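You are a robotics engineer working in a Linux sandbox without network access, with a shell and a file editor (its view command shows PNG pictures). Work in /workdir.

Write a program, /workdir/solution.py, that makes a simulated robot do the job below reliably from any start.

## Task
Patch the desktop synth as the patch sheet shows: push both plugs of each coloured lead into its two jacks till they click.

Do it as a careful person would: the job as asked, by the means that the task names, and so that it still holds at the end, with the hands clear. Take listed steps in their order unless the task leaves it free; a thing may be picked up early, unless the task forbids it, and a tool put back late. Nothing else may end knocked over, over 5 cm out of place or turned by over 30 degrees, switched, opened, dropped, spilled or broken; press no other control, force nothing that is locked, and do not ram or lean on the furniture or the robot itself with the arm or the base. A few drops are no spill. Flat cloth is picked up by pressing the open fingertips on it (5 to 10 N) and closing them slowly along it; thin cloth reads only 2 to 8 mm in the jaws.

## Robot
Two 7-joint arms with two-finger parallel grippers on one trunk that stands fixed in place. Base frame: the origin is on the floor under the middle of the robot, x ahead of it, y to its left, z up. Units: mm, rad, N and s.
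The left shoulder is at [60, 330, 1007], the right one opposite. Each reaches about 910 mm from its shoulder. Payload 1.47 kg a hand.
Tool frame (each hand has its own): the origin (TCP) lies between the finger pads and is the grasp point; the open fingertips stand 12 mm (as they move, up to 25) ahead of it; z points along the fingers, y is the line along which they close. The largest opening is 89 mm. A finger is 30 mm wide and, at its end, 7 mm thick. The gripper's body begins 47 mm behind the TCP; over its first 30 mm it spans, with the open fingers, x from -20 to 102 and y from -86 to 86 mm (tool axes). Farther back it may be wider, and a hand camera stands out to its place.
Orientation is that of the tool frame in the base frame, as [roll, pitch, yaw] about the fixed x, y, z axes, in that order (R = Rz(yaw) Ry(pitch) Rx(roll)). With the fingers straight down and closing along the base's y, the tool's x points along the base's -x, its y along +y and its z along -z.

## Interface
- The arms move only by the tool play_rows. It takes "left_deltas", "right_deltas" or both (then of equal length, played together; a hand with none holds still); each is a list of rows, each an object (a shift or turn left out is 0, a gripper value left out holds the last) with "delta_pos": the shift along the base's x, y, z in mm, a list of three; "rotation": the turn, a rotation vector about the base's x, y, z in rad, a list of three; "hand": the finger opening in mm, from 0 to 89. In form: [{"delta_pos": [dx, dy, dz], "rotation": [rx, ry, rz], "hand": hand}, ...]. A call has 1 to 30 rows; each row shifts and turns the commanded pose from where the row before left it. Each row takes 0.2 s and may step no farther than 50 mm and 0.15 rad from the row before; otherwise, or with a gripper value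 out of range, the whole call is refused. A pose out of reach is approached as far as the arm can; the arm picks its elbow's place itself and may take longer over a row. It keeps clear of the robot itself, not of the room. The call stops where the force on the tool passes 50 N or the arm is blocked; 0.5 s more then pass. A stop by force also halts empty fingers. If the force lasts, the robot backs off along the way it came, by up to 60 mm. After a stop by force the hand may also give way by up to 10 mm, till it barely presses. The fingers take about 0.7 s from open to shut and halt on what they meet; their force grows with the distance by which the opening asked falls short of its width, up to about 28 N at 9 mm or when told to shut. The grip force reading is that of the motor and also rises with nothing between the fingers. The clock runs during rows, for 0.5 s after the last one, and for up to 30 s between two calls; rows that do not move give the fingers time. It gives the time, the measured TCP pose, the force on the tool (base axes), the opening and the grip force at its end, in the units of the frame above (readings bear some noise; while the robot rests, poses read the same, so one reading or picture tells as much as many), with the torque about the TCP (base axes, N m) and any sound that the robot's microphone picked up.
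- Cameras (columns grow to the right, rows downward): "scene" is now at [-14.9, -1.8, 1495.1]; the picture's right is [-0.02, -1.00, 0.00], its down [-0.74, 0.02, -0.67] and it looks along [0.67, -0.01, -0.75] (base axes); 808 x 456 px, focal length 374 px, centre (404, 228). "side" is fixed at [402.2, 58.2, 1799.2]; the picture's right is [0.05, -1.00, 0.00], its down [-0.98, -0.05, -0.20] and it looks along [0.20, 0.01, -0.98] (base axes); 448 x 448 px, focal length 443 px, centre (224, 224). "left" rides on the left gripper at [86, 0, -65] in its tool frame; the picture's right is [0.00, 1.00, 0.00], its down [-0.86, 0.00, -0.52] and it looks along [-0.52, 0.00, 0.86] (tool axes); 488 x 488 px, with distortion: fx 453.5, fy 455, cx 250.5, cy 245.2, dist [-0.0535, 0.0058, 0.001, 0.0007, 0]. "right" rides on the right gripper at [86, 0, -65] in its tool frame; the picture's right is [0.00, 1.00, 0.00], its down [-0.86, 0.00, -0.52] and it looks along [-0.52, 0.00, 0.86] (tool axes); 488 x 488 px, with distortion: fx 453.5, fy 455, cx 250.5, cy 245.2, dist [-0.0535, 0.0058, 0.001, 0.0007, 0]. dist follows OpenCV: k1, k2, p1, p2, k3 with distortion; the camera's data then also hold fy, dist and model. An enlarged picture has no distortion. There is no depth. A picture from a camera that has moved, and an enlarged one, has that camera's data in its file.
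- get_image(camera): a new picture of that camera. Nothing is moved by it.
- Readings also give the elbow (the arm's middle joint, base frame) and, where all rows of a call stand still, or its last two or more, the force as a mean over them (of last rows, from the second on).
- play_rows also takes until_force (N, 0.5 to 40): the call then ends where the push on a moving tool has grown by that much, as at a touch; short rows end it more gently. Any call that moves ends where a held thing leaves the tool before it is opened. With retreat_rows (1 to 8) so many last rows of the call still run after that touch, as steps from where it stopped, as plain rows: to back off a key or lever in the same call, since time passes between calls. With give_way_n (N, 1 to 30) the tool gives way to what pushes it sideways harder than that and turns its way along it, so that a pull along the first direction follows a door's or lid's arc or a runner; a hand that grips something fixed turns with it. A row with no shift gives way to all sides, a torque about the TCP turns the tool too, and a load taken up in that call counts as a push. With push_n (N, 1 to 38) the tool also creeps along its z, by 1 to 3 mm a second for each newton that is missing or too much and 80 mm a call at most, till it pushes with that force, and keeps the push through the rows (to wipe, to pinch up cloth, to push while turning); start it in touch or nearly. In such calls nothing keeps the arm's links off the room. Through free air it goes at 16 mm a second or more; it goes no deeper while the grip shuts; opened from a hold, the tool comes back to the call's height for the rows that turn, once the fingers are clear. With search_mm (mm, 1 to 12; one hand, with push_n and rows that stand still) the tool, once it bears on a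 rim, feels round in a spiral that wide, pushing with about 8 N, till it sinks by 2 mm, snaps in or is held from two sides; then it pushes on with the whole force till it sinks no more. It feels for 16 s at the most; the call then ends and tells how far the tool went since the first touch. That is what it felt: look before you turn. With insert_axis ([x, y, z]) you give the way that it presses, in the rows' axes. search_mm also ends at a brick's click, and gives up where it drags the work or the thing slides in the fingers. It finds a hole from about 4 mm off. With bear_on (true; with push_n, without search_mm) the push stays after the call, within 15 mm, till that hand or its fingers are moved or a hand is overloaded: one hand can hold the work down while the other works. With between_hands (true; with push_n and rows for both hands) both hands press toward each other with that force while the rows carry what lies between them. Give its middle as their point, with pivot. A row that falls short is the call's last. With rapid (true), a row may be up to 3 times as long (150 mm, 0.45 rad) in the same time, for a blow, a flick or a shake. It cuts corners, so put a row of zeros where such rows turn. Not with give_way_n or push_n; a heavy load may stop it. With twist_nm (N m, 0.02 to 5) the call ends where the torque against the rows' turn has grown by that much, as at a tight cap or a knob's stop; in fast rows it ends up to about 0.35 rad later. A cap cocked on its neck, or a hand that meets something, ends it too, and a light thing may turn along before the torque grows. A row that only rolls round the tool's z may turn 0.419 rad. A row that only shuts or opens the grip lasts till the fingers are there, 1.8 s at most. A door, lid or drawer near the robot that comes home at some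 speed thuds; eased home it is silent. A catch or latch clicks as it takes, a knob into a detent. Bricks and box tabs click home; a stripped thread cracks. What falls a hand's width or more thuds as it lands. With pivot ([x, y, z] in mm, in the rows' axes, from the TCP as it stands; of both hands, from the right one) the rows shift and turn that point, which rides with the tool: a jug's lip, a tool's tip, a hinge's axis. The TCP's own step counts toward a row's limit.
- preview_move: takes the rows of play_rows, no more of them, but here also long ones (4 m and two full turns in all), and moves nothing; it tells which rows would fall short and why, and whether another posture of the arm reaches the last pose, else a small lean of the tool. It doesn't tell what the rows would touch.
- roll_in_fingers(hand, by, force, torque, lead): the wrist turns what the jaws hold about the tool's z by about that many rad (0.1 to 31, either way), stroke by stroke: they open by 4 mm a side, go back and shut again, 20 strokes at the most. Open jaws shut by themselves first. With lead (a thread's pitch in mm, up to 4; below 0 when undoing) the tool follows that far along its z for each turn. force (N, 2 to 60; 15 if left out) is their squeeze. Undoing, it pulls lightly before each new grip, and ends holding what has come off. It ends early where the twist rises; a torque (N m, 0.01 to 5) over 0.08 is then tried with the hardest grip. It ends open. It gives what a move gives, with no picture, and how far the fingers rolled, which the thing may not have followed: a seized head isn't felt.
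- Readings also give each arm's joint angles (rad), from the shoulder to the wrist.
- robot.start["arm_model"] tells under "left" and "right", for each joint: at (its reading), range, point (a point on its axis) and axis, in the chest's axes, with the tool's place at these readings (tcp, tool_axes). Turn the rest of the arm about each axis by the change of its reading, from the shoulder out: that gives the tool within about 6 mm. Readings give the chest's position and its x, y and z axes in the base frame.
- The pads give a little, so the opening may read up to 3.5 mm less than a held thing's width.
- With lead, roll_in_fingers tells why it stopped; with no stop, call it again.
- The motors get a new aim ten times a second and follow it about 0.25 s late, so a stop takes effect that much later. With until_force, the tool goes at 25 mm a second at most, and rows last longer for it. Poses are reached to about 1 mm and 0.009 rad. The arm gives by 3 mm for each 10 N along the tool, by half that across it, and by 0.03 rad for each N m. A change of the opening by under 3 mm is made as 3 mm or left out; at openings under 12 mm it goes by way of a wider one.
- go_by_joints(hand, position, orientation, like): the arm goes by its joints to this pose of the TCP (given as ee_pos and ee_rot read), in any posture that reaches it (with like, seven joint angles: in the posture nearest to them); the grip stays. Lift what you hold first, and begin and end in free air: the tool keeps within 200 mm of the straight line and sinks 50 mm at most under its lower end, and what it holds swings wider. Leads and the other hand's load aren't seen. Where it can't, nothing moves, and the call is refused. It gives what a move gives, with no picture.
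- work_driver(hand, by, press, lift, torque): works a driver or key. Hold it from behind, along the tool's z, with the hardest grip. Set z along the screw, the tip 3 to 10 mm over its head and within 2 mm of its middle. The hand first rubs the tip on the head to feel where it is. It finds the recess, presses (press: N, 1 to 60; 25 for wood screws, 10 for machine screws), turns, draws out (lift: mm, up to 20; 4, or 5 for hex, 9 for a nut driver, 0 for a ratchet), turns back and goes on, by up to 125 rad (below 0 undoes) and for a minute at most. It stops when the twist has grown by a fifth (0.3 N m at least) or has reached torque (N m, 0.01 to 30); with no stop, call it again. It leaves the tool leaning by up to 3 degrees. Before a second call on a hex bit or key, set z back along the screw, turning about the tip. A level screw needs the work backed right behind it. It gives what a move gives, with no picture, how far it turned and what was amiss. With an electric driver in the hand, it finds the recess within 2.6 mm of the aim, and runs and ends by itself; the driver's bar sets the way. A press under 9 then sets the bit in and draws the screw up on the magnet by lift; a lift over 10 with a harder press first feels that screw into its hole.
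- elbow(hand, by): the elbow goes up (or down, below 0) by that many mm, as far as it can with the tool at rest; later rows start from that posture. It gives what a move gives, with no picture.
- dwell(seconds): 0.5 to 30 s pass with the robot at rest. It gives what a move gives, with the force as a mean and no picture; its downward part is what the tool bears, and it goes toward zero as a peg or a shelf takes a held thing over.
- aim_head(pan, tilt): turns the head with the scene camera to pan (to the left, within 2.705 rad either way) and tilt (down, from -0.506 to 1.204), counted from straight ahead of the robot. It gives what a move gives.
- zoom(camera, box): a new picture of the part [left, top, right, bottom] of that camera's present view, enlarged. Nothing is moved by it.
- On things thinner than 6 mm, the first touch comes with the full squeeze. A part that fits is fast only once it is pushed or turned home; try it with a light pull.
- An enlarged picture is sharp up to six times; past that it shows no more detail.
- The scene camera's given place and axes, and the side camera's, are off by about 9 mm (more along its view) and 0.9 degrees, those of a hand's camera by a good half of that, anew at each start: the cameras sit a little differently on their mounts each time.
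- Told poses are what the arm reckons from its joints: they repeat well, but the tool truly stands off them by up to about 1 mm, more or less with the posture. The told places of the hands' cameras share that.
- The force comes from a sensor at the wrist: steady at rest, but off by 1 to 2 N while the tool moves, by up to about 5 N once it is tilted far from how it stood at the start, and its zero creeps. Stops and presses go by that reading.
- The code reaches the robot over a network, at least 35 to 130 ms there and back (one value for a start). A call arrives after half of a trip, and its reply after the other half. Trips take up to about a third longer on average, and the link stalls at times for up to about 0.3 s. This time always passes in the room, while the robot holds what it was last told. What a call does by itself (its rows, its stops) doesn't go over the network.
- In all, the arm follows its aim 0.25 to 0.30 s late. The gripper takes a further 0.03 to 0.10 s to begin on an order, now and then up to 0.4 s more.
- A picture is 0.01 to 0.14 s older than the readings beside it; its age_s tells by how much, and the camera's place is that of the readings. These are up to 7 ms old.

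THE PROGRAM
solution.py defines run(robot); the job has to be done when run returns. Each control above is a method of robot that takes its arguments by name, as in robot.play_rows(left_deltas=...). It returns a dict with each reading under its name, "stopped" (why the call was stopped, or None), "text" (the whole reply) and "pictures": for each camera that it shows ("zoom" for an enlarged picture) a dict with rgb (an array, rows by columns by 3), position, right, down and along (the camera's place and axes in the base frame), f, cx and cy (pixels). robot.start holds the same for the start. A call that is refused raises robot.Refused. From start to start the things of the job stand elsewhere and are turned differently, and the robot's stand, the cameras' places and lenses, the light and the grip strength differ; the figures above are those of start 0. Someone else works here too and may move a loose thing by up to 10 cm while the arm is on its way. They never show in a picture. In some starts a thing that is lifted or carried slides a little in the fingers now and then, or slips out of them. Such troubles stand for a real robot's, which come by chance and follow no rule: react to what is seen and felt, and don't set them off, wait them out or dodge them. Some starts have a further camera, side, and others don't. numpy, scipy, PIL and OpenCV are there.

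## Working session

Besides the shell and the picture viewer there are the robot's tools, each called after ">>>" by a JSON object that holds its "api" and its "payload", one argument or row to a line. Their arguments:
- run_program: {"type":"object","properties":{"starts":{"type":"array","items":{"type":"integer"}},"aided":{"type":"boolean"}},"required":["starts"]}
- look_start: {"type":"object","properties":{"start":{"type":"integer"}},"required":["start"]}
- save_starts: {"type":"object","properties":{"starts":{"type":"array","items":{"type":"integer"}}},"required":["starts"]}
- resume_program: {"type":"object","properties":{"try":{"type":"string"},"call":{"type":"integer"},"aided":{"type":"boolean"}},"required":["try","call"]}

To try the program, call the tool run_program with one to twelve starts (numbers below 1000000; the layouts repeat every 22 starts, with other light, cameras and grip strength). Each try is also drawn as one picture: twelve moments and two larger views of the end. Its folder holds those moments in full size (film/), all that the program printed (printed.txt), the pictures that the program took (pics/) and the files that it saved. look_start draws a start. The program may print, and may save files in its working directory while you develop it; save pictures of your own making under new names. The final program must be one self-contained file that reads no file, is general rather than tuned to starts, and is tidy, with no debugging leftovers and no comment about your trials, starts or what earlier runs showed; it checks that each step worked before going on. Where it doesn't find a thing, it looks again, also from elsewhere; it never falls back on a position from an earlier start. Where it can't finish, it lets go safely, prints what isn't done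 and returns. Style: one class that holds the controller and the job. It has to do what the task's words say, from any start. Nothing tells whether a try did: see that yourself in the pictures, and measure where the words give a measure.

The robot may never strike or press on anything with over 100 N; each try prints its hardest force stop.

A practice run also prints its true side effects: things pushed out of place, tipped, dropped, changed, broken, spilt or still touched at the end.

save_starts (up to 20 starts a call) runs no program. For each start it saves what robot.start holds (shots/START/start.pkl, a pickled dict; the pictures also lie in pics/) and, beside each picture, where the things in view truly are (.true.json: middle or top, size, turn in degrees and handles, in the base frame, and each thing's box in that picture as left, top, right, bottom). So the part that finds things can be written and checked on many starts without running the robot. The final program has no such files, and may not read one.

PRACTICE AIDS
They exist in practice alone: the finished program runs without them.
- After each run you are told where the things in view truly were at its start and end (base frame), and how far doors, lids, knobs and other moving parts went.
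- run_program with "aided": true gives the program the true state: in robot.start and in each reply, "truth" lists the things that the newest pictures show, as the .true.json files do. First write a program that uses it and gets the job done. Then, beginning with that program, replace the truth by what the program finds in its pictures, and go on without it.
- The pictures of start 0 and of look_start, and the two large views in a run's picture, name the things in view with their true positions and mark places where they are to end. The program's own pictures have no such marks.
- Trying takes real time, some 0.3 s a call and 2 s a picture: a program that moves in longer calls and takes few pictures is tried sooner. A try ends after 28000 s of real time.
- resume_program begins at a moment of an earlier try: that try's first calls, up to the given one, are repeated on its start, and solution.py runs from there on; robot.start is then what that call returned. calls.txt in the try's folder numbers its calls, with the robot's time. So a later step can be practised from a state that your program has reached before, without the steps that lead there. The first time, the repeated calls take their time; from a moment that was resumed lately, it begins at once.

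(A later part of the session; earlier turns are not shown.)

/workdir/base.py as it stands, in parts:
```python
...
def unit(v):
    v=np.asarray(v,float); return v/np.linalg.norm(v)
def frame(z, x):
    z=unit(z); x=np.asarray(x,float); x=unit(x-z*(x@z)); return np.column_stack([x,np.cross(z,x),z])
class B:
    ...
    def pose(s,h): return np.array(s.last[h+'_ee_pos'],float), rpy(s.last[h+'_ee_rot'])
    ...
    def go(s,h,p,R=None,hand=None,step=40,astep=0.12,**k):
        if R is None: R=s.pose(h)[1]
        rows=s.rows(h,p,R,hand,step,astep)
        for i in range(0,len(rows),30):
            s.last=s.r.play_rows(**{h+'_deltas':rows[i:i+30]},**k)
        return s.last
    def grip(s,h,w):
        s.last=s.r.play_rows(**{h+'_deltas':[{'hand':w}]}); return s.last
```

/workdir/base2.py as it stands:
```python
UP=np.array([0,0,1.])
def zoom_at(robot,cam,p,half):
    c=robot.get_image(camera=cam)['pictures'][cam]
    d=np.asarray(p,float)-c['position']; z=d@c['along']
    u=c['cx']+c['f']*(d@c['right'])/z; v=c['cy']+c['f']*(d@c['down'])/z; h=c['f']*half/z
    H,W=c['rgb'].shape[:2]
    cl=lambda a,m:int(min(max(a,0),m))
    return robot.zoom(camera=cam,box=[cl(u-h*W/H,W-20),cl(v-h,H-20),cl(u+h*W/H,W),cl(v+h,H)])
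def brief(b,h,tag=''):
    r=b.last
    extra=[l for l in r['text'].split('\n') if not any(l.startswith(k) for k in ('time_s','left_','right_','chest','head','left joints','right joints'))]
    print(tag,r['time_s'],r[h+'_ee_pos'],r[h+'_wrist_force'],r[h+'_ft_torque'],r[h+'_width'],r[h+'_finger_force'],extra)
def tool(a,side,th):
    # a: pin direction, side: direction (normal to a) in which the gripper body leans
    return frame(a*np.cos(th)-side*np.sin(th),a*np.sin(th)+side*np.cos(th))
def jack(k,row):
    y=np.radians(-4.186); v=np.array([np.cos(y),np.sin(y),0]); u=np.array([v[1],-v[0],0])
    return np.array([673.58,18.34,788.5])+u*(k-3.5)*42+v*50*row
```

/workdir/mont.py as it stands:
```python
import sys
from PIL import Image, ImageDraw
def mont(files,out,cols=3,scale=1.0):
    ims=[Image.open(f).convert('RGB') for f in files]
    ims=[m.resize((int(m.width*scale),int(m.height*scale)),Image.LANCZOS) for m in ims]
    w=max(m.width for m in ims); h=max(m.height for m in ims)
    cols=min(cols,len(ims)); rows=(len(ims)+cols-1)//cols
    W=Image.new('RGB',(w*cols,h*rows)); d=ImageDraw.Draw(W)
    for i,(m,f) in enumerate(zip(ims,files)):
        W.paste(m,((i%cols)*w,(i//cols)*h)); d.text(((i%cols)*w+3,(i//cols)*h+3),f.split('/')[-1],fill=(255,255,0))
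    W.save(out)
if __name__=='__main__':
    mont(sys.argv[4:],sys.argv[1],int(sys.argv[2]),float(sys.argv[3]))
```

```bash
cd /workdir; cat kin.py geo.py jack.py plug.py; sed -n '/^def run/,$p' solution.py
```

```text
import numpy as np, pickle
from scipy.spatial.transform import Rotation as Rot
from base import *
def rot(axis,a):
    x,y,z=axis; K=np.array([[0,-z,y],[z,0,-x],[-y,x,0]]); return np.eye(3)+np.sin(a)*K+(1-np.cos(a))*K@K
class Arm:
    def __init__(s,start,h):
        m=start['arm_model'][h]; s.q0=np.array(m['at']); s.lim=np.array(m['range']); s.pt=np.array(m['point'])+start['chest position']
        s.ax=np.array([unit(a) for a in m['axis']]); s.tcp=np.array(m['tcp'])+start['chest position']; s.R0=np.array(m['tool_axes'])
    def fk(s,q):
        R=np.eye(3);t=np.zeros(3);P=[];A=[]
        for i in range(7):
            P.append(R@s.pt[i]+t);A.append(R@s.ax[i])
            Ri=rot(s.ax[i],q[i]-s.q0[i]); t=t+R@(s.pt[i]-Ri@s.pt[i]); R=R@Ri
        return R@s.tcp+t,R@s.R0,np.array(P),np.array(A)
    def ik(s,p,R,q,it=60):
        q=np.array(q,float)
        for _ in range(it):
            pp,RR,P,A=s.fk(q); e=np.r_[(p-pp)/300,Rot.from_matrix(R@RR.T).as_rotvec()]
            if np.linalg.norm(e)<1e-3: return q,0
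            J=np.vstack([np.cross(A,pp-P).T/300,A.T])
            dq=J.T@np.linalg.solve(J@J.T+1e-3*np.eye(6),e); dq*=min(1,0.3/np.abs(dq).max())
            q=np.clip(q+dq,s.lim[:,0],s.lim[:,1])
        return q,np.linalg.norm(e)*300
if __name__=='__main__':
    np.set_printoptions(precision=3,suppress=True)
    st=pickle.load(open('shots/0/start.pkl','rb'))
    a=Arm(st,'left')
    print(a.fk([0.346, 0.709, -0.482, 1.852, 1.066, 1.326, -2.613])[:3], rpy([3.138, -0.786, -1.868]))
    print(a.fk(np.zeros(7)))
    a=Arm(st,'right');print(a.fk(np.zeros(7)))
    print(a.fk([1.981, -0.979, -2.016, 2.311, 0.932, 0.714, -2.512]))
import numpy as np, json, cv2
from PIL import Image
def load(p):
    c=json.load(open(p.replace('.png','.json')))
    for k in ('position','right','down','along','dist'):
        if k in c: c[k]=np.array(c[k],float)
    c['rgb']=np.array(Image.open(p).convert('RGB')); return c
def ray(c,u,v):
    K=np.array([[c['f'],0,c['cx']],[0,c.get('fy',c['f']),c['cy']],[0,0,1]])
    x,y=cv2.undistortPoints(np.array([[[u,v]]],float),K,c.get('dist',np.zeros(5)))[0,0]
    d=c['right']*x+c['down']*y+c['along']; return d/np.linalg.norm(d)
def tri(obs):
    A=np.zeros((3,3));b=np.zeros(3)
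    for c,u,v in obs:
        d=ray(c,u,v);M=np.eye(3)-np.outer(d,d);A+=M;b+=M@c['position']
    return np.linalg.solve(A,b)
def onz(c,u,v,z):
    d=ray(c,u,v); return c['position']+d*(z-c['position'][2])/d[2]
def proj(c,P):
    d=np.asarray(P,float)-c['position']; z=np.maximum(d@c['along'],1e-3); x=d@c['right']/z; y=d@c['down']/z
    if 'dist' in c:
        k1,k2,p1,p2,k3=c['dist']; r2=np.minimum(x*x+y*y,2.0); g=1+r2*(k1+r2*(k2+r2*k3))
        x,y=x*g+2*p1*x*y+p2*(r2+2*x*x), y*g+p1*(r2+2*y*y)+2*p2*x*y
    return np.stack([c['cx']+c['f']*x,c['cy']+c.get('fy',c['f'])*y],-1)
def rect(c,o,e1,e2,r1,r2,res,img=None):
    a=np.arange(r1[0],r1[1]+1e-6,res);b=np.arange(r2[0],r2[1]+1e-6,res)
    P=np.asarray(o)+a[None,:,None]*np.asarray(e1)+b[:,None,None]*np.asarray(e2)
    m=proj(c,P).astype(np.float32)
    return cv2.remap(c['rgb'] if img is None else img,m[...,0],m[...,1],cv2.INTER_LINEAR)
from geo import *
from scipy.optimize import least_squares
from scipy.spatial.transform import Rotation as Rot
JU=np.array([(k-3.5)*42. for k in range(8)]*2); JV=np.array([0.]*8+[50.]*8)
def axes(yaw):
    v=np.array([np.cos(yaw),np.sin(yaw),0]); return np.array([v[1],-v[0],0]),v
def templates(res):
    out=[]
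    for R,prof in ((9,[0,.7,1,.3,1]),(6,[0,.7,.05,.1,.05])):
        n=int(R/res); g=(np.arange(-n*4-1.5,n*4+2)/4)*res; r=np.hypot(*np.meshgrid(g,g))
        t=np.array(prof)[np.digitize(r,[3.8,4.4,5.6,7.7])].astype(np.float32)
        out.append(cv2.GaussianBlur(cv2.resize(t,(2*n+1,2*n+1),interpolation=cv2.INTER_AREA),(0,0),0.4/res))
    return out
def find_jacks(c,S,span=18,res=0.4):
    u,v=axes(S[3]); g=cv2.cvtColor(c['rgb'],cv2.COLOR_RGB2GRAY).astype(np.float32)
    im=rect(c,S[:3],u,v,(-190,190),(-40,90),res,g)
    maps=[]
    for t in templates(res):
        m=cv2.matchTemplate(im+np.random.default_rng(0).normal(0,1,im.shape).astype(np.float32),t,cv2.TM_CCOEFF_NORMED); maps.append(np.pad(m,t.shape[0]//2))
    n=int(span/res); cols=np.rint((JU+190)/res).astype(int); rows=np.rint((JV+40)/res).astype(int)
    wide=[np.clip(cv2.dilate(m,np.ones((9,9)))-0.4,0,1) for m in maps]
    tot=sum(wide[k//8][rows[k]-n:rows[k]+n+1,cols[k]-n:cols[k]+n+1] for k in range(16))
    tot=cv2.blur(tot,(5,5))
    dr,dc=np.array(np.unravel_index(tot.argmax(),tot.shape))-n
    out=[]
    for k in range(16):
        m=maps[k//8]; r,q=rows[k]+dr,cols[k]+dc; w=m[r-9:r+10,q-9:q+10]; i,j=np.unravel_index(w.argmax(),w.shape); r+=i-9;q+=j-9
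        if m[r,q]<(0.65 if k<8 else 0.6) or min(i,j)==0 or max(i,j)==18: continue
        sub=lambda a,b,c_:0.5*(a-c_)/(a-2*b+c_)
        P=S[:3]+u*((q+sub(*m[r,q-1:q+2]))*res-190)+v*((r+sub(*m[r-1:r+2,q]))*res-40)
        out.append((k,proj(c,P),m[r,q]))
    return out
def fix(c,x):
    C=np.column_stack([c['right'],c['down'],c['along']]); D=C@Rot.from_rotvec(x[3:6]).as_matrix()
    return dict(c,position=c['position']+C@x[:3],right=D[:,0],down=D[:,1],along=D[:,2])
def jacks(S,pu=1,pv=1):
    u,v=axes(S[3]); return S[:3]+np.outer(JU*pu,u)+np.outer(JV*pv,v)
if __name__=='__main__':
    import glob
    np.set_printoptions(precision=2,suppress=True,linewidth=150)
    S0=np.array([673,18,786,np.radians(-4.2)])
    for h in ('left','right'):
        obs=[]
        for f in sorted(glob.glob(f'runs/005_start0/pics/*_{h}.png'))[1:9]:
            c=load(f); o=find_jacks(c,S0); obs.append((c,o)); print(f[-13:],len(o),np.array([x[2] for x in o]))
        for free in (0,1):
            def res(x,ret=False):
                J=jacks(x[:4],*(x[10:12] if free else (1,1)))
                r=[(proj(fix(c,x[4:10]),J[[k for k,_,_ in o]])-np.array([p for _,p,_ in o])) for c,o in obs]
                return r if ret else np.concatenate([a.ravel() for a in r])
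            s=least_squares(res,np.r_[S0,np.zeros(6),1,1],x_scale=[1,1,1,.003,1,1,1,.003,.003,.003,.003,.003])
            x=s.x; print(h,x[:3],np.degrees(x[3]),x[4:7],np.degrees(x[7:10]),x[10]*42,x[11]*50)
            print('  ',[ (np.round(a.mean(0),2).tolist(),round(float(a.std(0).mean()),2)) for a in res(x,True)])
from jack import *
from base import unit, frame
from scipy.ndimage import gaussian_filter1d
HUES={'red':(-6,10,.68),'orange':(14,40,.72),'yellow':(41,66,.5),'green':(105,155,.33),'blue':(200,236,.5),'purple':(252,292,.4),'pink':(-52,-3,.24)}
def prep(c):
    im=cv2.GaussianBlur(c['rgb'].astype(np.float32),(0,0),0.7)+1
    mx=im.max(2); g=(im.min(2)>0.72*mx)&(mx>30)&(mx<235)
    if g.sum()>500: im/=np.median(im[g]/im[g].mean(1,keepdims=True),0)
    hsv=cv2.cvtColor(im,cv2.COLOR_RGB2HSV); hsv[...,0]=(hsv[...,0]+60)%360-60
    c['im']=im; c['hsv']=hsv; return c
def chroma(c,col):
    lo,hi,s=HUES[col]; H,S,V=cv2.split(c['hsv'])
    off=np.maximum(lo-H,H-hi)
    return (S*V*np.clip(1-off/8,0,1)).astype(np.float32)
def mask(c,col):
    lo,hi,s=HUES[col]; H,S,V=cv2.split(c['hsv'])
    return (H>lo)&(H<hi)&(S>s)&(S*V>10)&((S<0.68)|(col!='pink'))
DIM=dict(r=7.,L=30.,c0=4.3,c1=3.0,cl=10.,pr=3.1,pl=30.)
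def outline(eye,p,a,D=DIM):
    """silhouette points and outward directions; p is the shoulder"""
    w=eye-p; n=w-a*(w@a); d=np.linalg.norm(n); n/=d; t=np.cross(a,n); h=w@a
    P=[];N=[]
    def side(s,r):
        for sg in (-1,1):
            e=n*(r/d)+sg*t*np.sqrt(1-(r/d)**2); P.append(p+a*s+e*r); N.append(sg*t)
    for s in np.linspace(-D['L']+2,-2,7): side(s,D['r'])
    for f in (0.45,0.75): side(-D['L']-f*D['cl'],D['c0']+f*(D['c1']-D['c0']))
    def rim(s,r,out,lats):
        near=-1 if (h-s)*out>0 else 1
        for l in lats:
            P.append(p+a*s+t*l+n*near*np.sqrt(r*r-l*l)); N.append(a*out)
    rim(0,D['r'],1,(-5.8,-5,-4.2,4.2,5,5.8)); rim(-D['L'],D['r'],-1,(-6,-5.3,5.3,6))
    return np.array(P),np.array(N)
def edges(c,img,P,N,reach):
    q=proj(c,P); n=proj(c,P+N)-q; sc=c['f']/np.mean((P-c['position'])@c['along'])
    n/=np.linalg.norm(n,axis=1,keepdims=True); t=n[:,::-1]*[1,-1]
    s=np.arange(-reach*sc-2,reach*sc+2.01,0.5); w=np.linspace(-0.4,0.4,5)*sc
    m=(q[:,None,None]+n[:,None,None]*s[None,:,None,None]+t[:,None,None]*w[None,None,:,None]).astype(np.float32).reshape(len(q),-1,2)
    pr=cv2.remap(img,m[...,0],m[...,1],cv2.INTER_LINEAR,borderMode=cv2.BORDER_REPLICATE).reshape(len(q),len(s),-1).mean(2)
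    pr=gaussian_filter1d(pr,1.0,axis=1); k=max(3,int(0.6*sc))
    ins=np.array([np.roll(pr,i,1) for i in range(1,k+1)]).mean(0); outs=np.array([np.roll(pr,-i,1) for i in range(1,k+1)]).mean(0)
    g=(ins-outs)/(ins+outs+8); g[:,:k]=0; g[:,-k:]=0
    gr=-np.gradient(pr,axis=1)*np.clip(g,0,1)
    i=(gr*np.exp(-0.5*(s/(reach*sc))**2)).argmax(1).clip(1,len(s)-2); r=np.arange(len(q))
    a,b,d=gr[r,i-1],gr[r,i],gr[r,i+1]; off=s[i]+0.25*np.clip((a-d)/np.minimum(a-2*b+d,-1e-6),-1,1)
    return q+n*off[:,None],n,np.clip(g[r,i]*2.5-0.3,0,1),sc
def fit(views,col,p,a,prior=None,reaches=(3,2,1.2,0.8),D=DIM):
    imgs=[chroma(c,col) for c in views]
    for reach in reaches:
        E=[edges(c,img,*outline(c['position'],p,a,D),reach) for c,img in zip(views,imgs)]
        F=frame(a,[0.3,0.5,0.8])
        def pose(x):
            b=unit(a+F[:,:2]@x[3:]/30); return p-a*15+x[:3]+b*15,b
        def res(x):
            pp,aa=pose(x); r=[]
            for c,(q,n,w,sc) in zip(views,E):
                e=((proj(c,outline(c['position'],pp,aa,D)[0])-q)*n).sum(1)/sc/(0.12*reach)
                r.append(w*e/(1+e*e)**0.25)
            return np.concatenate(r+[x*0.02]+([prior(pp,aa)] if prior else []))
        x=np.zeros(5)
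        for _ in range(3):
            r0=res(x); J=np.array([res(x+d)-r0 for d in np.eye(5)*1e-3]).T/1e-3; x-=np.linalg.lstsq(J,r0,rcond=None)[0]*0.8
        p,a=pose(x)
    err=[((proj(c,outline(c['position'],p,a,D)[0])-q)*n).sum(1)/sc for c,(q,n,w,sc) in zip(views,E)]
    return p,a,err,E
if __name__=='__main__':
    np.set_printoptions(precision=2,suppress=True,linewidth=170)
    X=np.r_[-0.36,1.08,-4.34,np.radians([-0.33,0.37,0.16])]
    M=np.column_stack([[0,1,0],[-0.8567,0,-0.5158],[-0.5158,0,0.8567]])
    out=[]
    for f,th,sh in (('007_start0/pics/016_left',27,42.3),('007_start0/pics/017_zoom',27,42.3),('007_start0/pics/022_zoom',27,42.3),('006_start0/pics/008_left',35,38),('006_start0/pics/009_zoom',35,38),('006_start0/pics/024_zoom',35,38)):
        c=load('runs/'+f+'.png'); cw=fix(c,X)
        c=dict(c,position=np.array([86.,0,-65]),right=M[:,0],down=M[:,1],along=M[:,2]); c=prep(fix(c,X))
        a=np.array([np.sin(np.radians(th)),0,np.cos(np.radians(th))])
        p,a,err,E=fit([c],'green',np.array([0.5,0,sh]),a)
        print(f,p,np.degrees(np.arctan2(a[0],a[2])).round(2),np.degrees(a[1]).round(2),'tip',p+30*a); print('   ',err[0])
        im=cv2.resize((255*(c['rgb']/255.)**0.6).astype(np.uint8),None,fx=1,fy=1)
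        for q,w in zip(E[0][0],E[0][2]): cv2.circle(im,tuple(np.rint(q).astype(int)),1,(255,int(255*(1-w)),0),-1)
        for q in proj(c,[p+a*30,p-a*40]): cv2.circle(im,tuple(np.rint(q).astype(int)),2,(255,0,255),-1)
        out.append(im)
    Image.fromarray(np.vstack([np.hstack(out[:3]),np.hstack(out[3:])])).save('v/a.png')
def run(robot):
    b=B(robot); h='left'
    b.go('right',[400,-400,1080],frame([0,0,-1],[-1,0,0]))
    cam=np.array([-15,-2,1495.]); p=np.array([520,60,1000.]); d=unit(p-cam)
    z=unit(np.cross(d,UP))
    for R in (frame(z,-d),frame(z,np.cross(z,d))):
        b.go(h,p,R,hand=24); print(b.pose(h)); zoom_at(robot,'scene',p-z*80,130)
    sh=np.array([535.0,191.5,737.]); a=unit([-0.288,-0.958,0]); th=np.radians(27)
    R=tool(a,UP,th)
    tcp=sh-a*22-UP*6-R[:,2]*25+R[:,0]*15
    b.go(h,tcp+UP*120,R,hand=24); b.go(h,tcp+UP*12,R)
    b.go('right',[450,-300,1000],frame([0.45,0.8,-0.4],[0,0,1]))
    b.go(h,tcp-UP*8,R,step=3,until_force=3); brief(b,h,'touch %s'%tcp)
    b.go(h,b.pose(h)[0]+UP*1.0,R); b.grip(h,0); brief(b,h,'grip')
    robot.get_image(camera=h); robot.zoom(camera=h,box=[160,270,340,450])
    p,R=b.pose(h); sh_t=R.T@(sh-p); sh_t[1]=0; print('shoulder in tool',sh_t)
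    b.go(h,p+UP*230,R,step=25)
    J=jack(3,0); side=unit([-1,0.35,0]); R2=tool(-UP,side,th)
    b.go(h,np.array([500,-80,970])-R2@sh_t,R2,step=25); brief(b,h); print(b.last['left_joint angles'])
    robot.get_image(camera='right'); robot.zoom(camera=h,box=[160,270,340,450])
    b.go(h,np.array([500,-80,920])-R2@sh_t,R2,step=10)
    b.go(h,np.array([600,-10,850])-R2@sh_t,R2,step=10)
    robot.get_image(camera='right')
    b.go(h,J+UP*36-R2@sh_t,R2,step=10)
    robot.get_image(camera='right')
    for off in ([0,2,0],[0,-2,0],[2,0,0],[-2,0,0],[0,3,0],[0,-3,0],[3,0,0],[-3,0,0],[0,4.5,0]):
        b.go(h,J+off+UP*34-R2@sh_t,R2,step=10); b.go(h,J+off+UP*34-R2@sh_t,R2,step=10)
        p=b.pose(h)[0]; b.go(h,p-UP*12,R2,step=1.5,until_force=4); 
        q=b.pose(h)[0]+R2@sh_t-J; print(off,(p+R2@sh_t-J).round(1),q.round(1),b.last['left_wrist_force'],b.last['stopped'])
        b.go(h,p,R2,step=5)
    b.go(h,J+[0,3.5,0]+UP*31-R2@sh_t,R2,step=10)
    b.last=robot.play_rows(left_deltas=[{}]*3,push_n=12,search_mm=5,insert_axis=[0,0,-1]); brief(b,h,'search'); print((b.pose(h)[0]+R2@sh_t-J).round(1))
    robot.get_image(camera=h); zoom_at(robot,'right',J,80)
    for i in range(16):
        b.last=robot.play_rows(left_deltas=[{'delta_pos':[0,0,-2]},{},{}]); brief(b,h,'in %s'%(b.pose(h)[0]+R2@sh_t-J).round(1))
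        if b.last['left_wrist_force'][2]>33 or b.last['stopped']: break
    robot.get_image(camera=h); zoom_at(robot,'right',J,80)
    b.go(h,b.pose(h)[0]+UP*1); b.grip(h,22); brief(b,h)
    b.go(h,b.pose(h)[0]-R2[:,2]*120,step=20); brief(b,h)
    robot.get_image(camera=h); robot.get_image(camera='right')
    b.go(h,[400,400,1050],frame([0,0,-1],[-1,0,0]))
    zoom_at(robot,'scene',J,170)
```

```bash
cd /workdir; ls runs/* shots/0 shots/0/pics; python3 mont.py v/m.png 4 0.6 $(for i in 0 1 2 3 4 5 6 7 8 9 10 11; do echo shots/$i/pics/000_scene.png; done); cat shots/0/pics/000_scene.true.json | head -c 1500
```

```text
runs/003_start0:
calls.txt
film
film.png
pics
printed.txt
solution.py

runs/004_start0:
calls.txt
film
film.png
pics
printed.txt
solution.py

runs/005_start0:
calls.txt
film
film.png
pics
printed.txt
solution.py

runs/006_start0:
calls.txt
film
film.png
pics
printed.txt
solution.py

runs/007_start0:
calls.txt
film
film.png
pics
printed.txt
solution.py

shots/0:
pics
start.pkl

shots/0/pics:
000_left.json
000_left.png
000_left.true.json
000_right.json
000_right.png
000_right.true.json
000_scene.json
000_scene.png
000_scene.true.json
000_side.json
000_side.png
000_side.true.json
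{"time_s": 0.0, "things": [{"name": "red patch lead", "centre": [769.0, -237.0, 733.0], "corners": [[715.0, -213.0, 737.0], [713.0, -256.0, 737.0], [808.0, -256.0, 732.0], [810.0, -226.0, 732.0]], "top_z": 737.0, "box": [469, 188, 489, 211]}, {"name": "red patch plug", "centre": [682.0, -211.0, 737.0], "size": [14.0, 14.0, 70.0], "yaw": -45.0, "tilt": 90, "foot_top_z": [730.0, 744.0], "box": [470, 211, 477, 230]}, {"name": "red patch plug", "centre": [680.0, -255.0, 737.0], "size": [14.0, 14.0, 70.0], "yaw": 68.0, "tilt": 90, "foot_top_z": [730.0, 744.0], "box": [486, 211, 493, 231]}, {"name": "orange patch lead", "centre": [820.0, 361.0, 733.0], "corners": [[766.0, 388.0, 737.0], [763.0, 344.0, 737.0], [863.0, 343.0, 732.0], [862.0, 372.0, 732.0]], "top_z": 737.0}, {"name": "orange patch plug", "centre": [733.0, 390.0, 737.0], "size": [14.0, 14.0, 70.0], "yaw": -66.0, "tilt": 90, "foot_top_z": [730.0, 744.0], "box": [251, 202, 261, 221]}, {"name": "orange patch plug", "centre": [730.0, 346.0, 737.0], "size": [14.0, 14.0, 70.0], "yaw": 21.0, "tilt": 90, "foot_top_z": [730.0, 744.0]}, {"name": "yellow patch lead", "centre": [567.0, -243.0, 733.0], "corners": [[585.0, -186.0, 737.0], [541.0, -190.0, 737.0], [555.0, -288.0, 732.0], [583.0, -283.0, 732.0]], "top_z": 737.0, "box": [471, 247, 513, 263]}, {"name": "yellow patch plug", "centre": [583.0, -153.0, 737.0], "size": [14.0, 14.0, 70.0], "yaw": -12.0, "tilt": 90, "foot_top_z": [730.0, 744.0], "box": [443, 246, 471, 253]}, {"
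```

View /workdir/v/m.png

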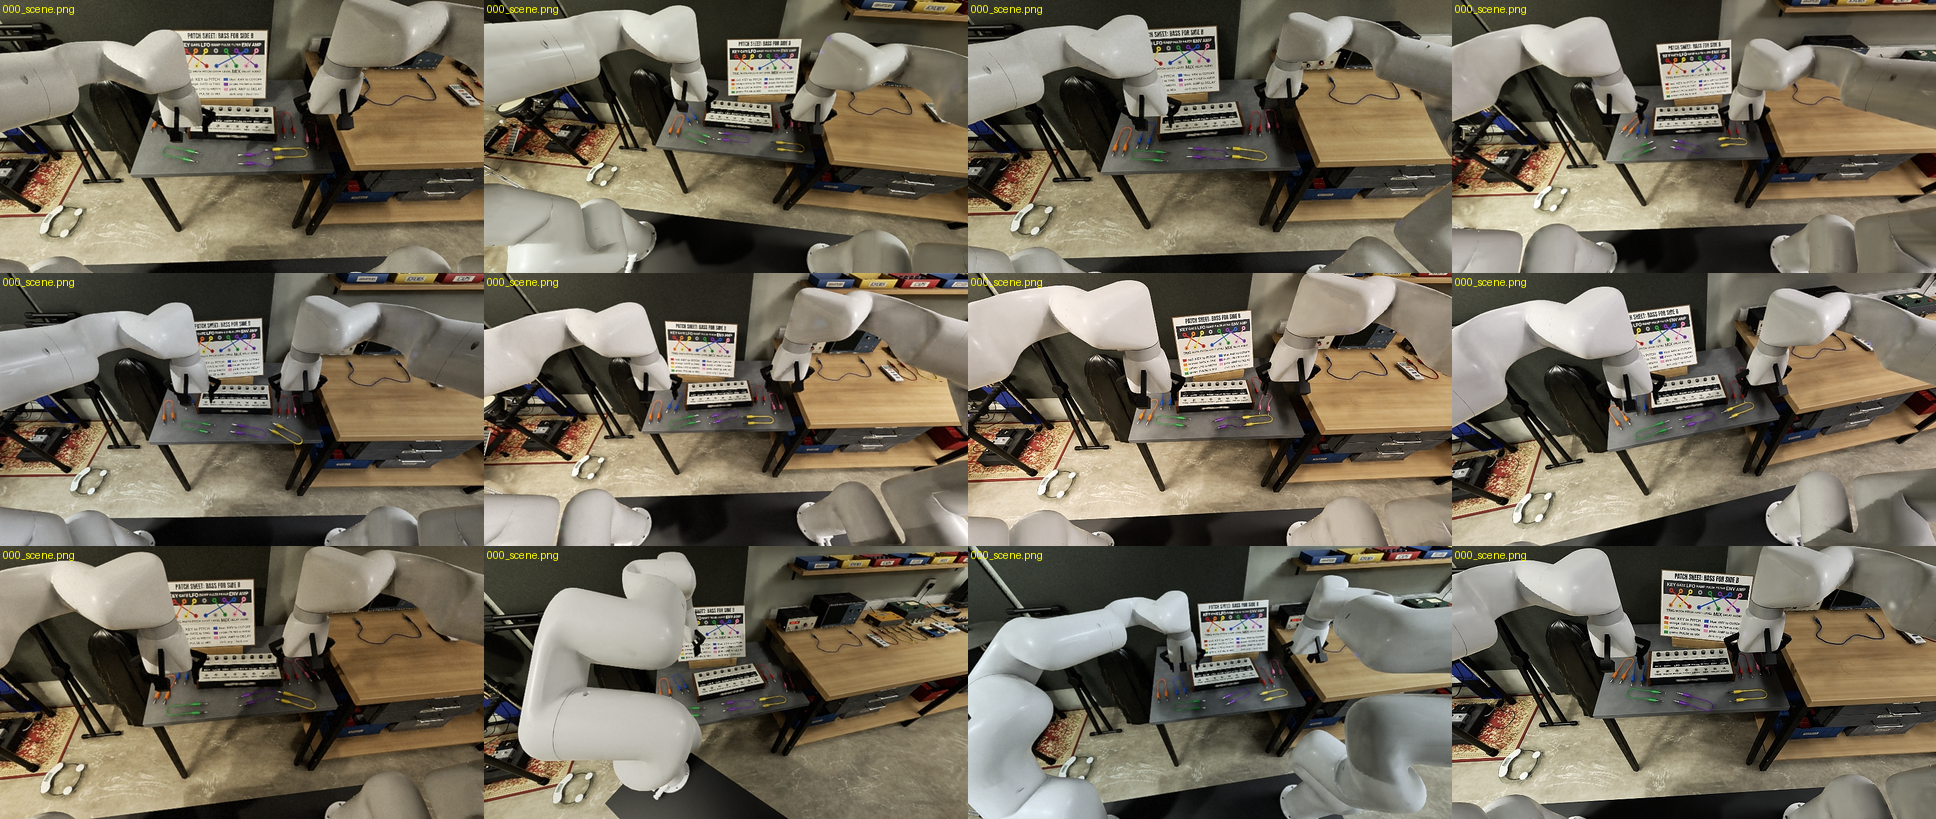

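```bash
cd /workdir; ls runs/007_start0/pics/*.png runs/006_start0/pics/*.png | xargs -n1 basename | tr '\n' ' '; cat runs/007_start0/calls.txt | head -90; cat runs/007_start0/printed.txt | cut -c1-260; python3 mont.py v/m.png 4 0.9 runs/007_start0/pics/0{15,16,17,20,21,22,25,27}*.png 2>/dev/null
```

```text
000_left.png 000_right.png 000_scene.png 000_side.png 008_left.png 009_zoom.png 013_right.png 016_right.png 018_right.png 023_left.png 024_zoom.png 025_right.png 026_zoom.png 032_left.png 041_left.png 055_left.png 056_right.png 057_zoom.png 062_left.png 063_right.png 066_scene.png 067_zoom.png 000_left.png 000_right.png 000_scene.png 000_side.png 004_scene.png 005_zoom.png 007_scene.png 008_zoom.png 016_left.png 017_zoom.png 021_right.png 022_zoom.png 026_right.png 029_right.png 076_left.png 077_right.png 078_zoom.png 094_left.png 095_right.png 096_zoom.png 101_left.png 102_right.png 104_scene.png 105_zoom.png 1 2.3 s play_rows
2 6.3 s play_rows
3 6.3 s get_image
4 6.4 s zoom
5 9.8 s play_rows
6 9.8 s get_image
7 9.8 s zoom
8 12.2 s play_rows
9 13.4 s play_rows
10 18.5 s play_rows
11 20.3 s play_rows
12 21.1 s play_rows
13 22.0 s play_rows
14 22.0 s get_image
15 22.1 s zoom
16 24.6 s play_rows
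17 28.8 s play_rows
18 28.8 s get_image
19 28.9 s zoom
20 30.6 s play_rows
21 34.2 s play_rows
22 34.2 s get_image
23 36.8 s play_rows
24 36.8 s get_image
25 37.6 s play_rows
26 38.4 s play_rows
27 40.4 s play_rows
28 41.3 s play_rows
29 42.3 s play_rows
30 43.0 s play_rows
31 44.9 s play_rows
32 45.9 s play_rows
33 46.6 s play_rows
34 47.4 s play_rows
35 49.5 s play_rows
36 50.7 s play_rows
37 51.4 s play_rows
38 52.2 s play_rows
39 54.2 s play_rows
40 55.1 s play_rows
41 55.9 s play_rows
42 56.6 s play_rows
43 58.9 s play_rows
44 60.0 s play_rows
45 60.7 s play_rows
46 61.5 s play_rows
47 63.5 s play_rows
48 64.5 s play_rows
49 65.3 s play_rows
50 66.0 s play_rows
51 68.2 s play_rows
52 69.3 s play_rows
53 70.1 s play_rows
54 70.8 s play_rows
55 72.8 s play_rows
56 73.8 s play_rows
57 74.6 s play_rows
58 75.4 s play_rows
59 77.4 s play_rows
60 78.3 s play_rows
61 79.1 s play_rows
62 96.4 s play_rows
63 96.5 s get_image
64 96.5 s get_image
65 96.6 s zoom
66 97.7 s play_rows
67 98.9 s play_rows
68 100.0 s play_rows
69 101.2 s play_rows
70 102.3 s play_rows
71 103.5 s play_rows
72 104.6 s play_rows
73 105.8 s play_rows
74 106.9 s play_rows
75 108.1 s play_rows
76 109.2 s play_rows
77 110.4 s play_rows
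78 111.5 s play_rows
79 111.6 s get_image
80 111.6 s get_image
81 111.7 s zoom
82 112.4 s play_rows
83 113.4 s play_rows
84 115.3 s play_rows
85 115.4 s get_image
86 115.4 s get_image
87 118.2 s play_rows
88 118.2 s get_image
89 118.3 s zoom
(array([ 519.1,   59.4, 1000.4]), array([[-0.73085545, -0.67308296,  0.11317965],
       [-0.08485981, -0.07492664, -0.99357174],
       [ 0.67723638, -0.73576173, -0.00235715]]))
(array([520.2,  59.7, 999.8]), array([[ 0.66895061, -0.7337895 ,  0.11856668],
       [ 0.07727025, -0.08999802, -0.99293991],
       [ 0.73927965,  0.67338943, -0.00350413]]))
touch [545.78619038 227.37906383 755.71486036] 20.3 [545.5, 227.6, 755.2] [-0.3, -0.2, 1.6] [0.11, -0.05, 0.06] 23.7 0.0 ["stopped in row 6 (left hand): the force on the tool changed by as much as was asked; the commanded pose now lies on the row's line, as fa
grip 22.0 [545.3, 227.8, 756.2] [-0.8, -0.1, 1.3] [0.16, -0.08, 0.07] 14.1 27.6 []
shoulder in tool [ 0.04430414  0.         42.33424923]
 28.8 [482.0, -74.7, 1008.0] [0.5, 0.1, -0.1] [0.0, 0.09, -0.01] 14.1 28.4 []
[2.791, -0.262, -1.874, 1.946, -0.693, 0.799, -2.211]
[0, 2, 0] [-0.   2.7 33.9] [ 0.3  2.2 27.8] [0.9, -0.2, 0.3] stopped in row 7 (left hand): the force on the tool changed by as much as was asked; the commanded pose now lies on the row's line, as far along as the tool got
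[0, -2, 0] [ 0.5 -3.2 34.5] [ 0.6 -2.5 28.4] [0.0, 0.6, 0.6] stopped in row 7 (left hand): the force on the tool changed by as much as was asked; the commanded pose now lies on the row's line, as far along as the tool got
[2, 0, 0] [ 2.   0.2 34.3] [ 2.2 -0.1 21.8] [0.0, 0.3, 0.1] None
[-2, 0, 0] [-2.2  0.2 33.5] [-1.2  0.1 28.1] [0.6, 0.2, 0.6] stopped in row 7 (left hand): the force on the tool changed by as much as was asked; the commanded pose now lies on the row's line, as far along as the tool got
[0, 3, 0] [-0.1  3.  34.9] [ 0.4  2.  27.9] [0.7, -0.3, 0.3] stopped in row 8 (left hand): the force on the tool changed by as much as was asked; the commanded pose now lies on the row's line, as far along as the tool got
[0, -3, 0] [-0.8 -3.  34.8] [ 0.2 -3.  28.3] [0.3, 0.7, 0.9] stopped in row 8 (left hand): the force on the tool changed by as much as was asked; the commanded pose now lies on the row's line, as far along as the tool got
[3, 0, 0] [ 2.7 -0.8 33.7] [ 2.7 -0.4 21.5] [0.2, 0.4, 0.2] None
[-3, 0, 0] [-2.4  0.6 34.3] [-2.   0.4 28.4] [0.3, 0.3, 0.9] stopped in row 7 (left hand): the force on the tool changed by as much as was asked; the commanded pose now lies on the row's line, as far along as the tool got
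[0, 4.5, 0] [ 0.7  4.4 34.3] [ 0.5  4.  28.5] [0.2, 0.3, 0.9] stopped in row 7 (left hand): the force on the tool changed by as much as was asked; the commanded pose now lies on the row's line, as far along as the tool got
search 96.4 [658.1, 42.1, 850.9] [3.1, 1.4, 7.4] [0.04, -0.18, -0.02] 14.1 27.6 ['the left tool went since the first touch: [-0.3, -6.1, -3.5]']
[ 1.1 -3.5 24.7]
in [ 1.3 -3.7 24.6] 97.7 [658.3, 41.9, 850.8] [1.9, 2.3, 10.1] [0.13, -0.08, 0.0] 14.1 28.1 []
in [ 1.6 -3.9 24.4] 98.9 [658.6, 41.7, 850.6] [2.5, 2.7, 12.2] [0.11, -0.15, -0.01] 14.1 28.1 []
in [ 2.8 -4.3 23.9] 100.0 [659.8, 41.3, 850.1] [3.3, 2.6, 13.9] [0.1, -0.22, -0.01] 14.1 27.9 []
in [ 3.1 -4.4 23.6] 101.2 [660.1, 41.2, 849.8] [4.3, 2.0, 16.1] [0.09, -0.28, -0.01] 14.1 27.9 []
in [ 3.5 -4.8 23.2] 102.3 [660.5, 40.8, 849.4] [4.5, 2.0, 17.0] [0.08, -0.3, -0.01] 14.1 27.5 []
in [ 4.7 -5.3 22.8] 103.5 [661.7, 40.3, 849.0] [5.2, 1.6, 18.5] [0.08, -0.34, 0.0] 14.1 27.8 []
in [ 5.  -5.5 22.4] 104.6 [662.0, 40.1, 848.6] [6.6, 0.9, 19.8] [0.06, -0.41, -0.02] 14.1 27.8 []
in [ 5.4 -5.9 21.8] 105.8 [662.4, 39.7, 848.0] [7.2, 0.8, 21.6] [0.04, -0.43, -0.03] 14.1 28.0 []
in [ 6.3 -5.8 20.9] 106.9 [663.3, 39.8, 847.1] [8.3, 0.1, 22.4] [-0.03, -0.49, -0.04] 14.1 27.8 []
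in [ 7.3 -6.1 19.8] 108.1 [664.3, 39.5, 846.0] [9.8, -0.6, 22.9] [-0.03, -0.55, -0.02] 14.1 27.5 []
in [ 7.6 -6.  17.2] 109.2 [664.6, 39.6, 843.4] [10.0, -0.8, 23.3] [-0.03, -0.54, -0.03] 14.1 28.4 []
in [ 7.7 -6.  16.8] 110.4 [664.7, 39.6, 843.0] [10.6, -0.6, 24.5] [-0.03, -0.57, -0.02] 14.1 27.7 []
in [-4.8 -3.8 -8.1] 111.5 [652.2, 41.8, 818.1] [0.1, 0.5, 0.3] [-0.05, 0.03, -0.02] 13.4 27.8 ['stops so far: 1, the hardest at 96 N', 'stopped in row 3 (left hand): the force on the tool passed its limit at 96 N (the readings are from after the stop); the com
 113.4 [652.6, 41.0, 819.8] [0.1, 0.2, 0.2] [-0.01, 0.01, -0.01] 22.4 0.0 ['stops so far: 1, the hardest at 96 N']
 115.3 [601.2, 59.6, 926.7] [0.3, 0.3, 0.4] [-0.01, 0.06, -0.03] 22.4 0.1 ['stops so far: 1, the hardest at 96 N']
```

```bash
cd /workdir; P=runs/007_start0/pics; Q=runs/006_start0/pics; python3 mont.py v/m.png 4 0.9 $P/016_left.png $P/017_zoom.png $P/021_right.png $P/029_right.png $P/077_right.png $P/095_right.png $P/101_left.png $P/102_right.png $Q/013_right.png $Q/025_right.png $Q/056_right.png $Q/063_right.png
```

```text
(no output)
```

View /workdir/v/m.png

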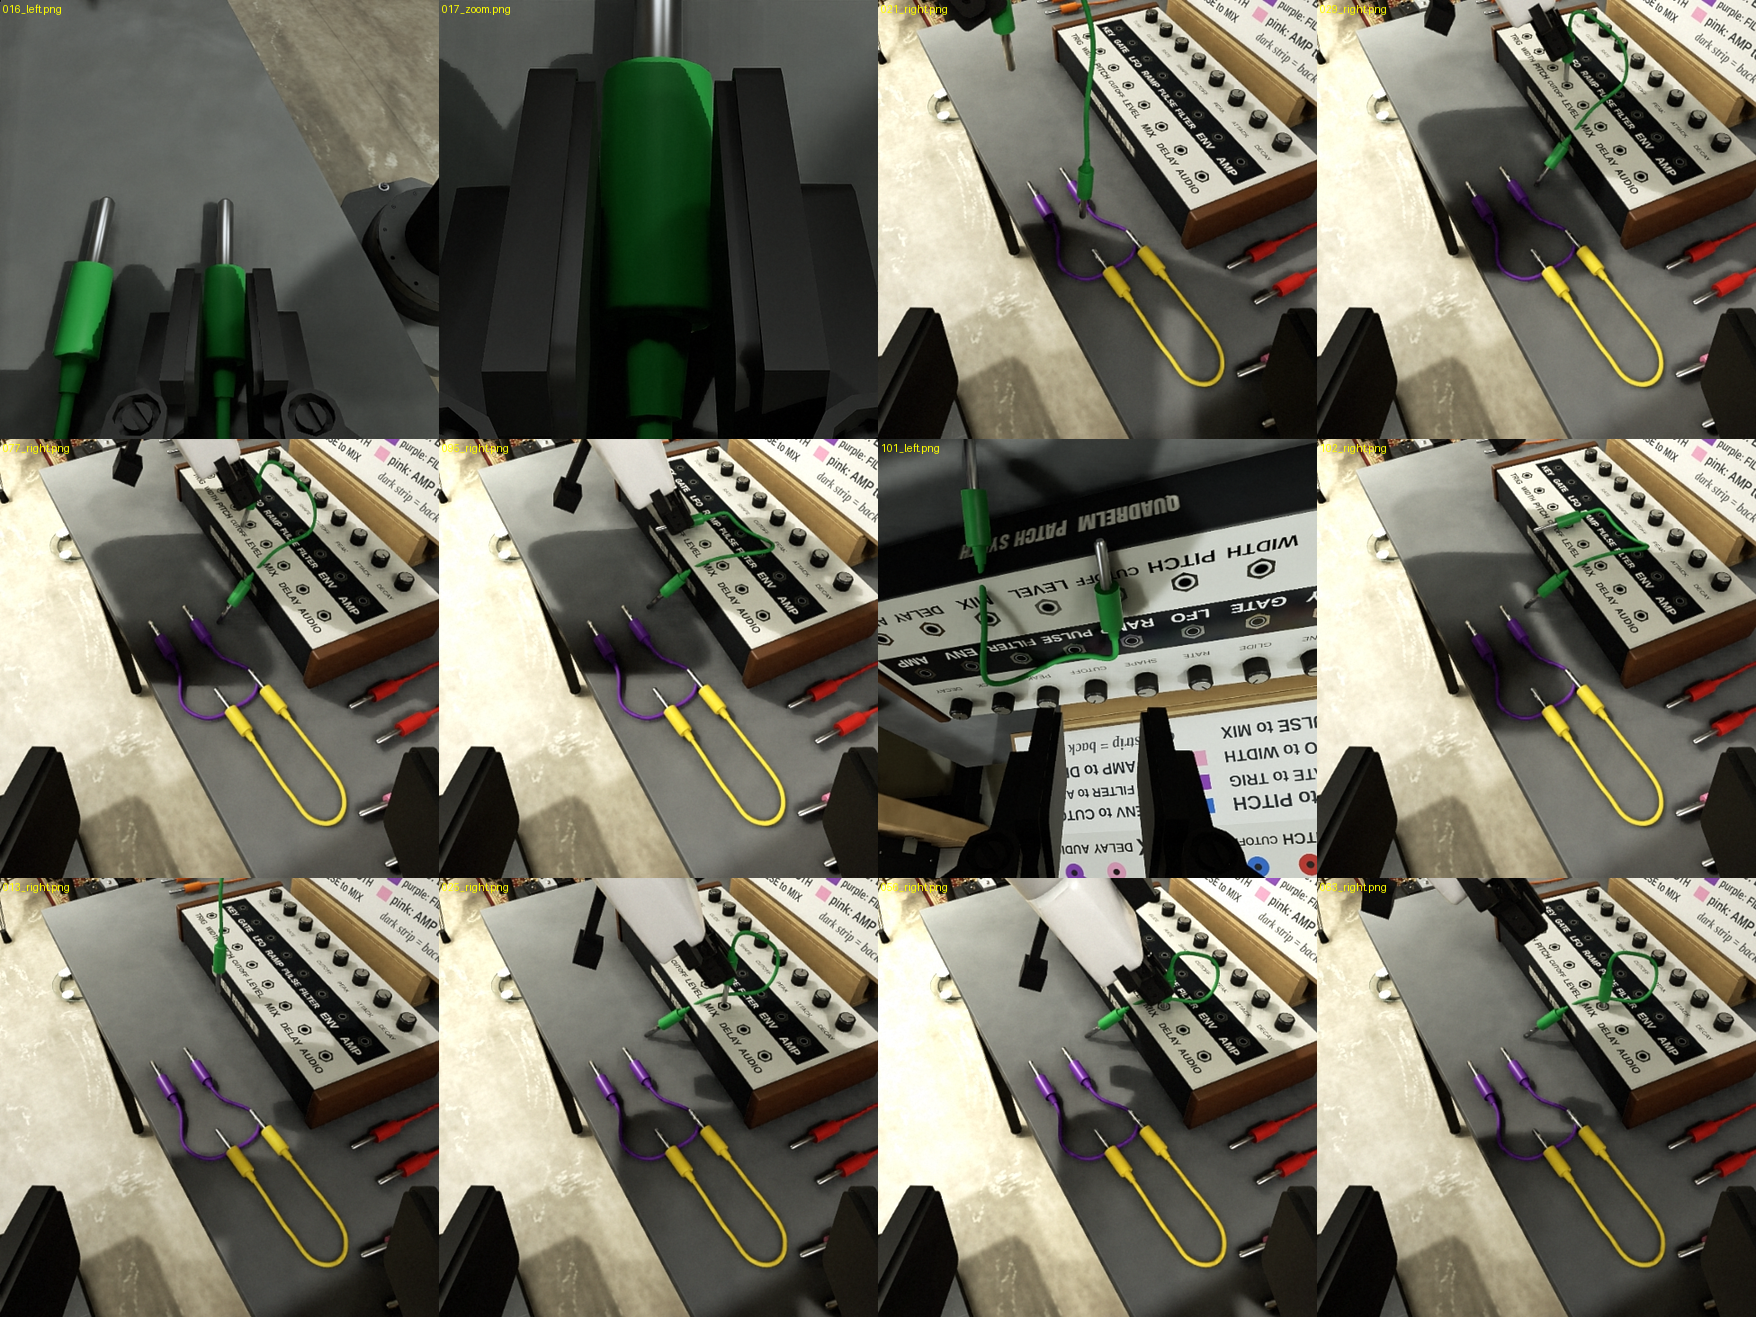

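```bash
cd /workdir; cat > exp.py <<'EOF'
def extra(r): return [l[:150] for l in r['text'].split('\n') if not any(l.startswith(k) for k in ('time_s','left_','right_','chest','head','left joints','right joints'))]
def insert(b,h,J,R2,sh_t,xdir):
    robot=b.r
    ydir=np.cross(UP,xdir)
    for dx,dy in ((0,0),(2,0),(-2,0),(1,2),(1,-2),(-1,2),(-1,-2),(4,0),(-4,0),(3,2),(3,-2),(-3,2),(-3,-2)):
        off=xdir*dx+ydir*dy
        b.go(h,J+off+UP*34-R2@sh_t,R2,step=10)
        p=b.pose(h)[0]; b.go(h,J+off+UP*21-R2@sh_t,R2,step=1.5,until_force=4)
        q=b.pose(h)[0]+R2@sh_t-J; print(dx,dy,q.round(1),b.last[h+'_wrist_force'])
        if q[2]<24: break
        b.go(h,p,R2,step=5)
    else: return False
    for i in range(16):
        b.last=robot.play_rows(**{h+'_deltas':[{'delta_pos':[0,0,-2]},{},{}]}); brief(b,h,'in %s'%(b.pose(h)[0]+R2@sh_t-J).round(1))
        if b.last[h+'_wrist_force'][2]>40 or b.last['stopped']: break
        if 'click' in b.last['text']: print(b.last['text'], {k:v for k,v in b.last.items() if k!='text'}); break
    return True
def run(robot):
    b=B(robot); h='left'
    sh_t=np.array([0.,0,42.3]); th=np.radians(27)
    J=jack(4,1); side=unit([-0.3,1,0]); R2=tool(-UP,side,th)
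    b.go(h,np.array([540,-60,980])-R2@sh_t,R2,step=25); brief(b,h); print(b.last['left_joint angles'])
    robot.get_image(camera='right')
    b.go(h,np.array([560,-20,900])-R2@sh_t,R2,step=10)
    robot.get_image(camera='right')
    b.go(h,J+UP*90-R2@sh_t,R2,step=15)
    robot.get_image(camera='right')
    b.go(h,J+UP*36-R2@sh_t,R2,step=10)
    robot.get_image(camera='right'); robot.get_image(camera=h)
    insert(b,h,J,R2,sh_t,-side)
    robot.get_image(camera=h); zoom_at(robot,'right',J,80)
    b.go(h,b.pose(h)[0]+UP*2); b.grip(h,24); brief(b,h)
    b.go(h,b.pose(h)[0]-R2[:,2]*120,step=20); brief(b,h)
    robot.get_image(camera=h); robot.get_image(camera='right')
    b.go(h,[400,300,1050],frame([0,0,-1],[-1,0,0]))
    zoom_at(robot,'scene',J,170)
EOF
cat base.py base2.py exp.py > solution.py
```

```text
(no output)
```

>>> {"api": "resume_program", "payload": {
  "try": "007_start0",
  "call": 16
}}

```text
start 0: the program ran to its end; ended at 240 s after 80 calls; force stops 0; side effects: none; picture: runs/008_start0/film.png
truly, at the start (base frame, mm): red patch lead middle [769.0, -237.0, 733.0]; red patch plug middle [682.0, -211.0, 737.0], turned -45.0 degrees; red patch plug middle [680.0, -255.0, 737.0], turned 68.0 degrees; orange patch lead middle [820.0, 361.0, 733.0]; orange patch plug middle [733.0, 390.0, 737.0], turned -66.0 degrees; orange patch plug middle [730.0, 346.0, 737.0], turned 21.0 degrees; yellow patch lead middle [567.0, -243.0, 733.0]; yellow patch plug middle [583.0, -153.0, 737.0], turned -12.0 degrees; yellow patch plug middle [539.0, -157.0, 737.0], turned -41.0 degrees; green patch lead middle [586.0, 274.0, 733.0]; green patch plug middle [537.0, 197.0, 737.0], turned -2.0 degrees; green patch plug middle [579.0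, 184.0, 737.0], turned 146.0 degrees; blue patch lead middle [810.0, 272.0, 733.0]; blue patch plug middle [721.0, 286.0, 737.0], turned -68.0 degrees; blue patch plug middle [725.0, 242.0, 737.0], turned 78.0 degrees; purple patch lead middle [541.0, -117.0, 733.0]
truly, at the end (base frame, mm): red patch lead middle [769.0, -237.0, 733.0]; red patch plug middle [682.0, -211.0, 737.0], turned -45.0 degrees; red patch plug middle [680.0, -255.0, 737.0], turned 68.0 degrees; orange patch lead middle [820.0, 361.0, 733.0]; orange patch plug middle [733.0, 390.0, 737.0], turned -66.0 degrees; orange patch plug middle [730.0, 346.0, 737.0], turned 21.0 degrees; yellow patch lead middle [567.0, -243.0, 733.0]; yellow patch plug middle [583.0, -153.0, 737.0], turned -12.0 degrees; yellow patch plug middle [539.0, -157.0, 737.0], turned -41.0 degrees; green patch lead middle [689.0, 65.0, 817.0]; green patch plug middle [736.0, 88.0, 795.0], turned 65.0 degrees; green patch plug middle [621.0, 79.0, 755.0], turned 166.0 degrees; blue patch lead middle [810.0, 272.0, 733.0]; blue patch plug middle [721.0, 286.0, 737.0], turned -68.0 degrees; blue patch plug middle [725.0, 242.0, 737.0], turned 78.0 degrees; purple patch lead middle [541.0, -117.0, 733.0]
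 30.8 [531.7, -42.6, 1017.4] [-0.3, 0.0, -0.3] [0.01, -0.02, 0.0] 14.1 27.8 []
[2.77, -1.637, -1.002, 1.749, -1.585, 1.674, -3.054]
0 0 [-27.9  59.8  34.3] [-0.3, 0.1, 0.3]
2 0 [-70.9   4.   61.8] [-0.2, 0.0, 0.2]
-2 0 [-35.6  31.4  43.1] [-0.4, 0.1, 0.4]
1 2 [-28.5  31.4  35.6] [-0.3, 0.4, 0.1]
1 -2 [-9.7 55.  32.1] [-0.4, 0.2, 0.3]
-1 2 [-8.2 51.  29. ] [-0.4, 0.0, 0.4]
-1 -2 [-3.9 54.5 27.9] [-0.3, 0.2, 0.3]
4 0 [-4.6 49.6 27.8] [0.4, 0.1, 1.2]
-4 0 [ 7.  67.8 28.8] [-0.2, 0.1, 0.0]
3 2 [15.6 78.  29.9] [-0.4, 0.2, 0.1]
3 -2 [ 30.8 104.6  32.8] [-0.1, 0.1, 0.0]
-3 2 [ 38.5 129.2  35.2] [-0.2, 0.0, 0.0]
-3 -2 [ 2.8 67.4 27.3] [0.4, -0.2, 1.1]
 235.9 [719.1, 80.4, 854.9] [0.1, 0.0, 0.1] [0.02, 0.04, 0.01] 23.7 0.0 []
 236.6 [718.4, 84.8, 863.4] [0.3, 0.3, 0.2] [0.0, 0.06, -0.02] 23.7 0.1 ['left hand out of reach, approached as far as the arm can: row 1 (row 1: joint 7 at its end (1 is at the shoulder); short by 7.0 mm and 0.0 rad)']
```

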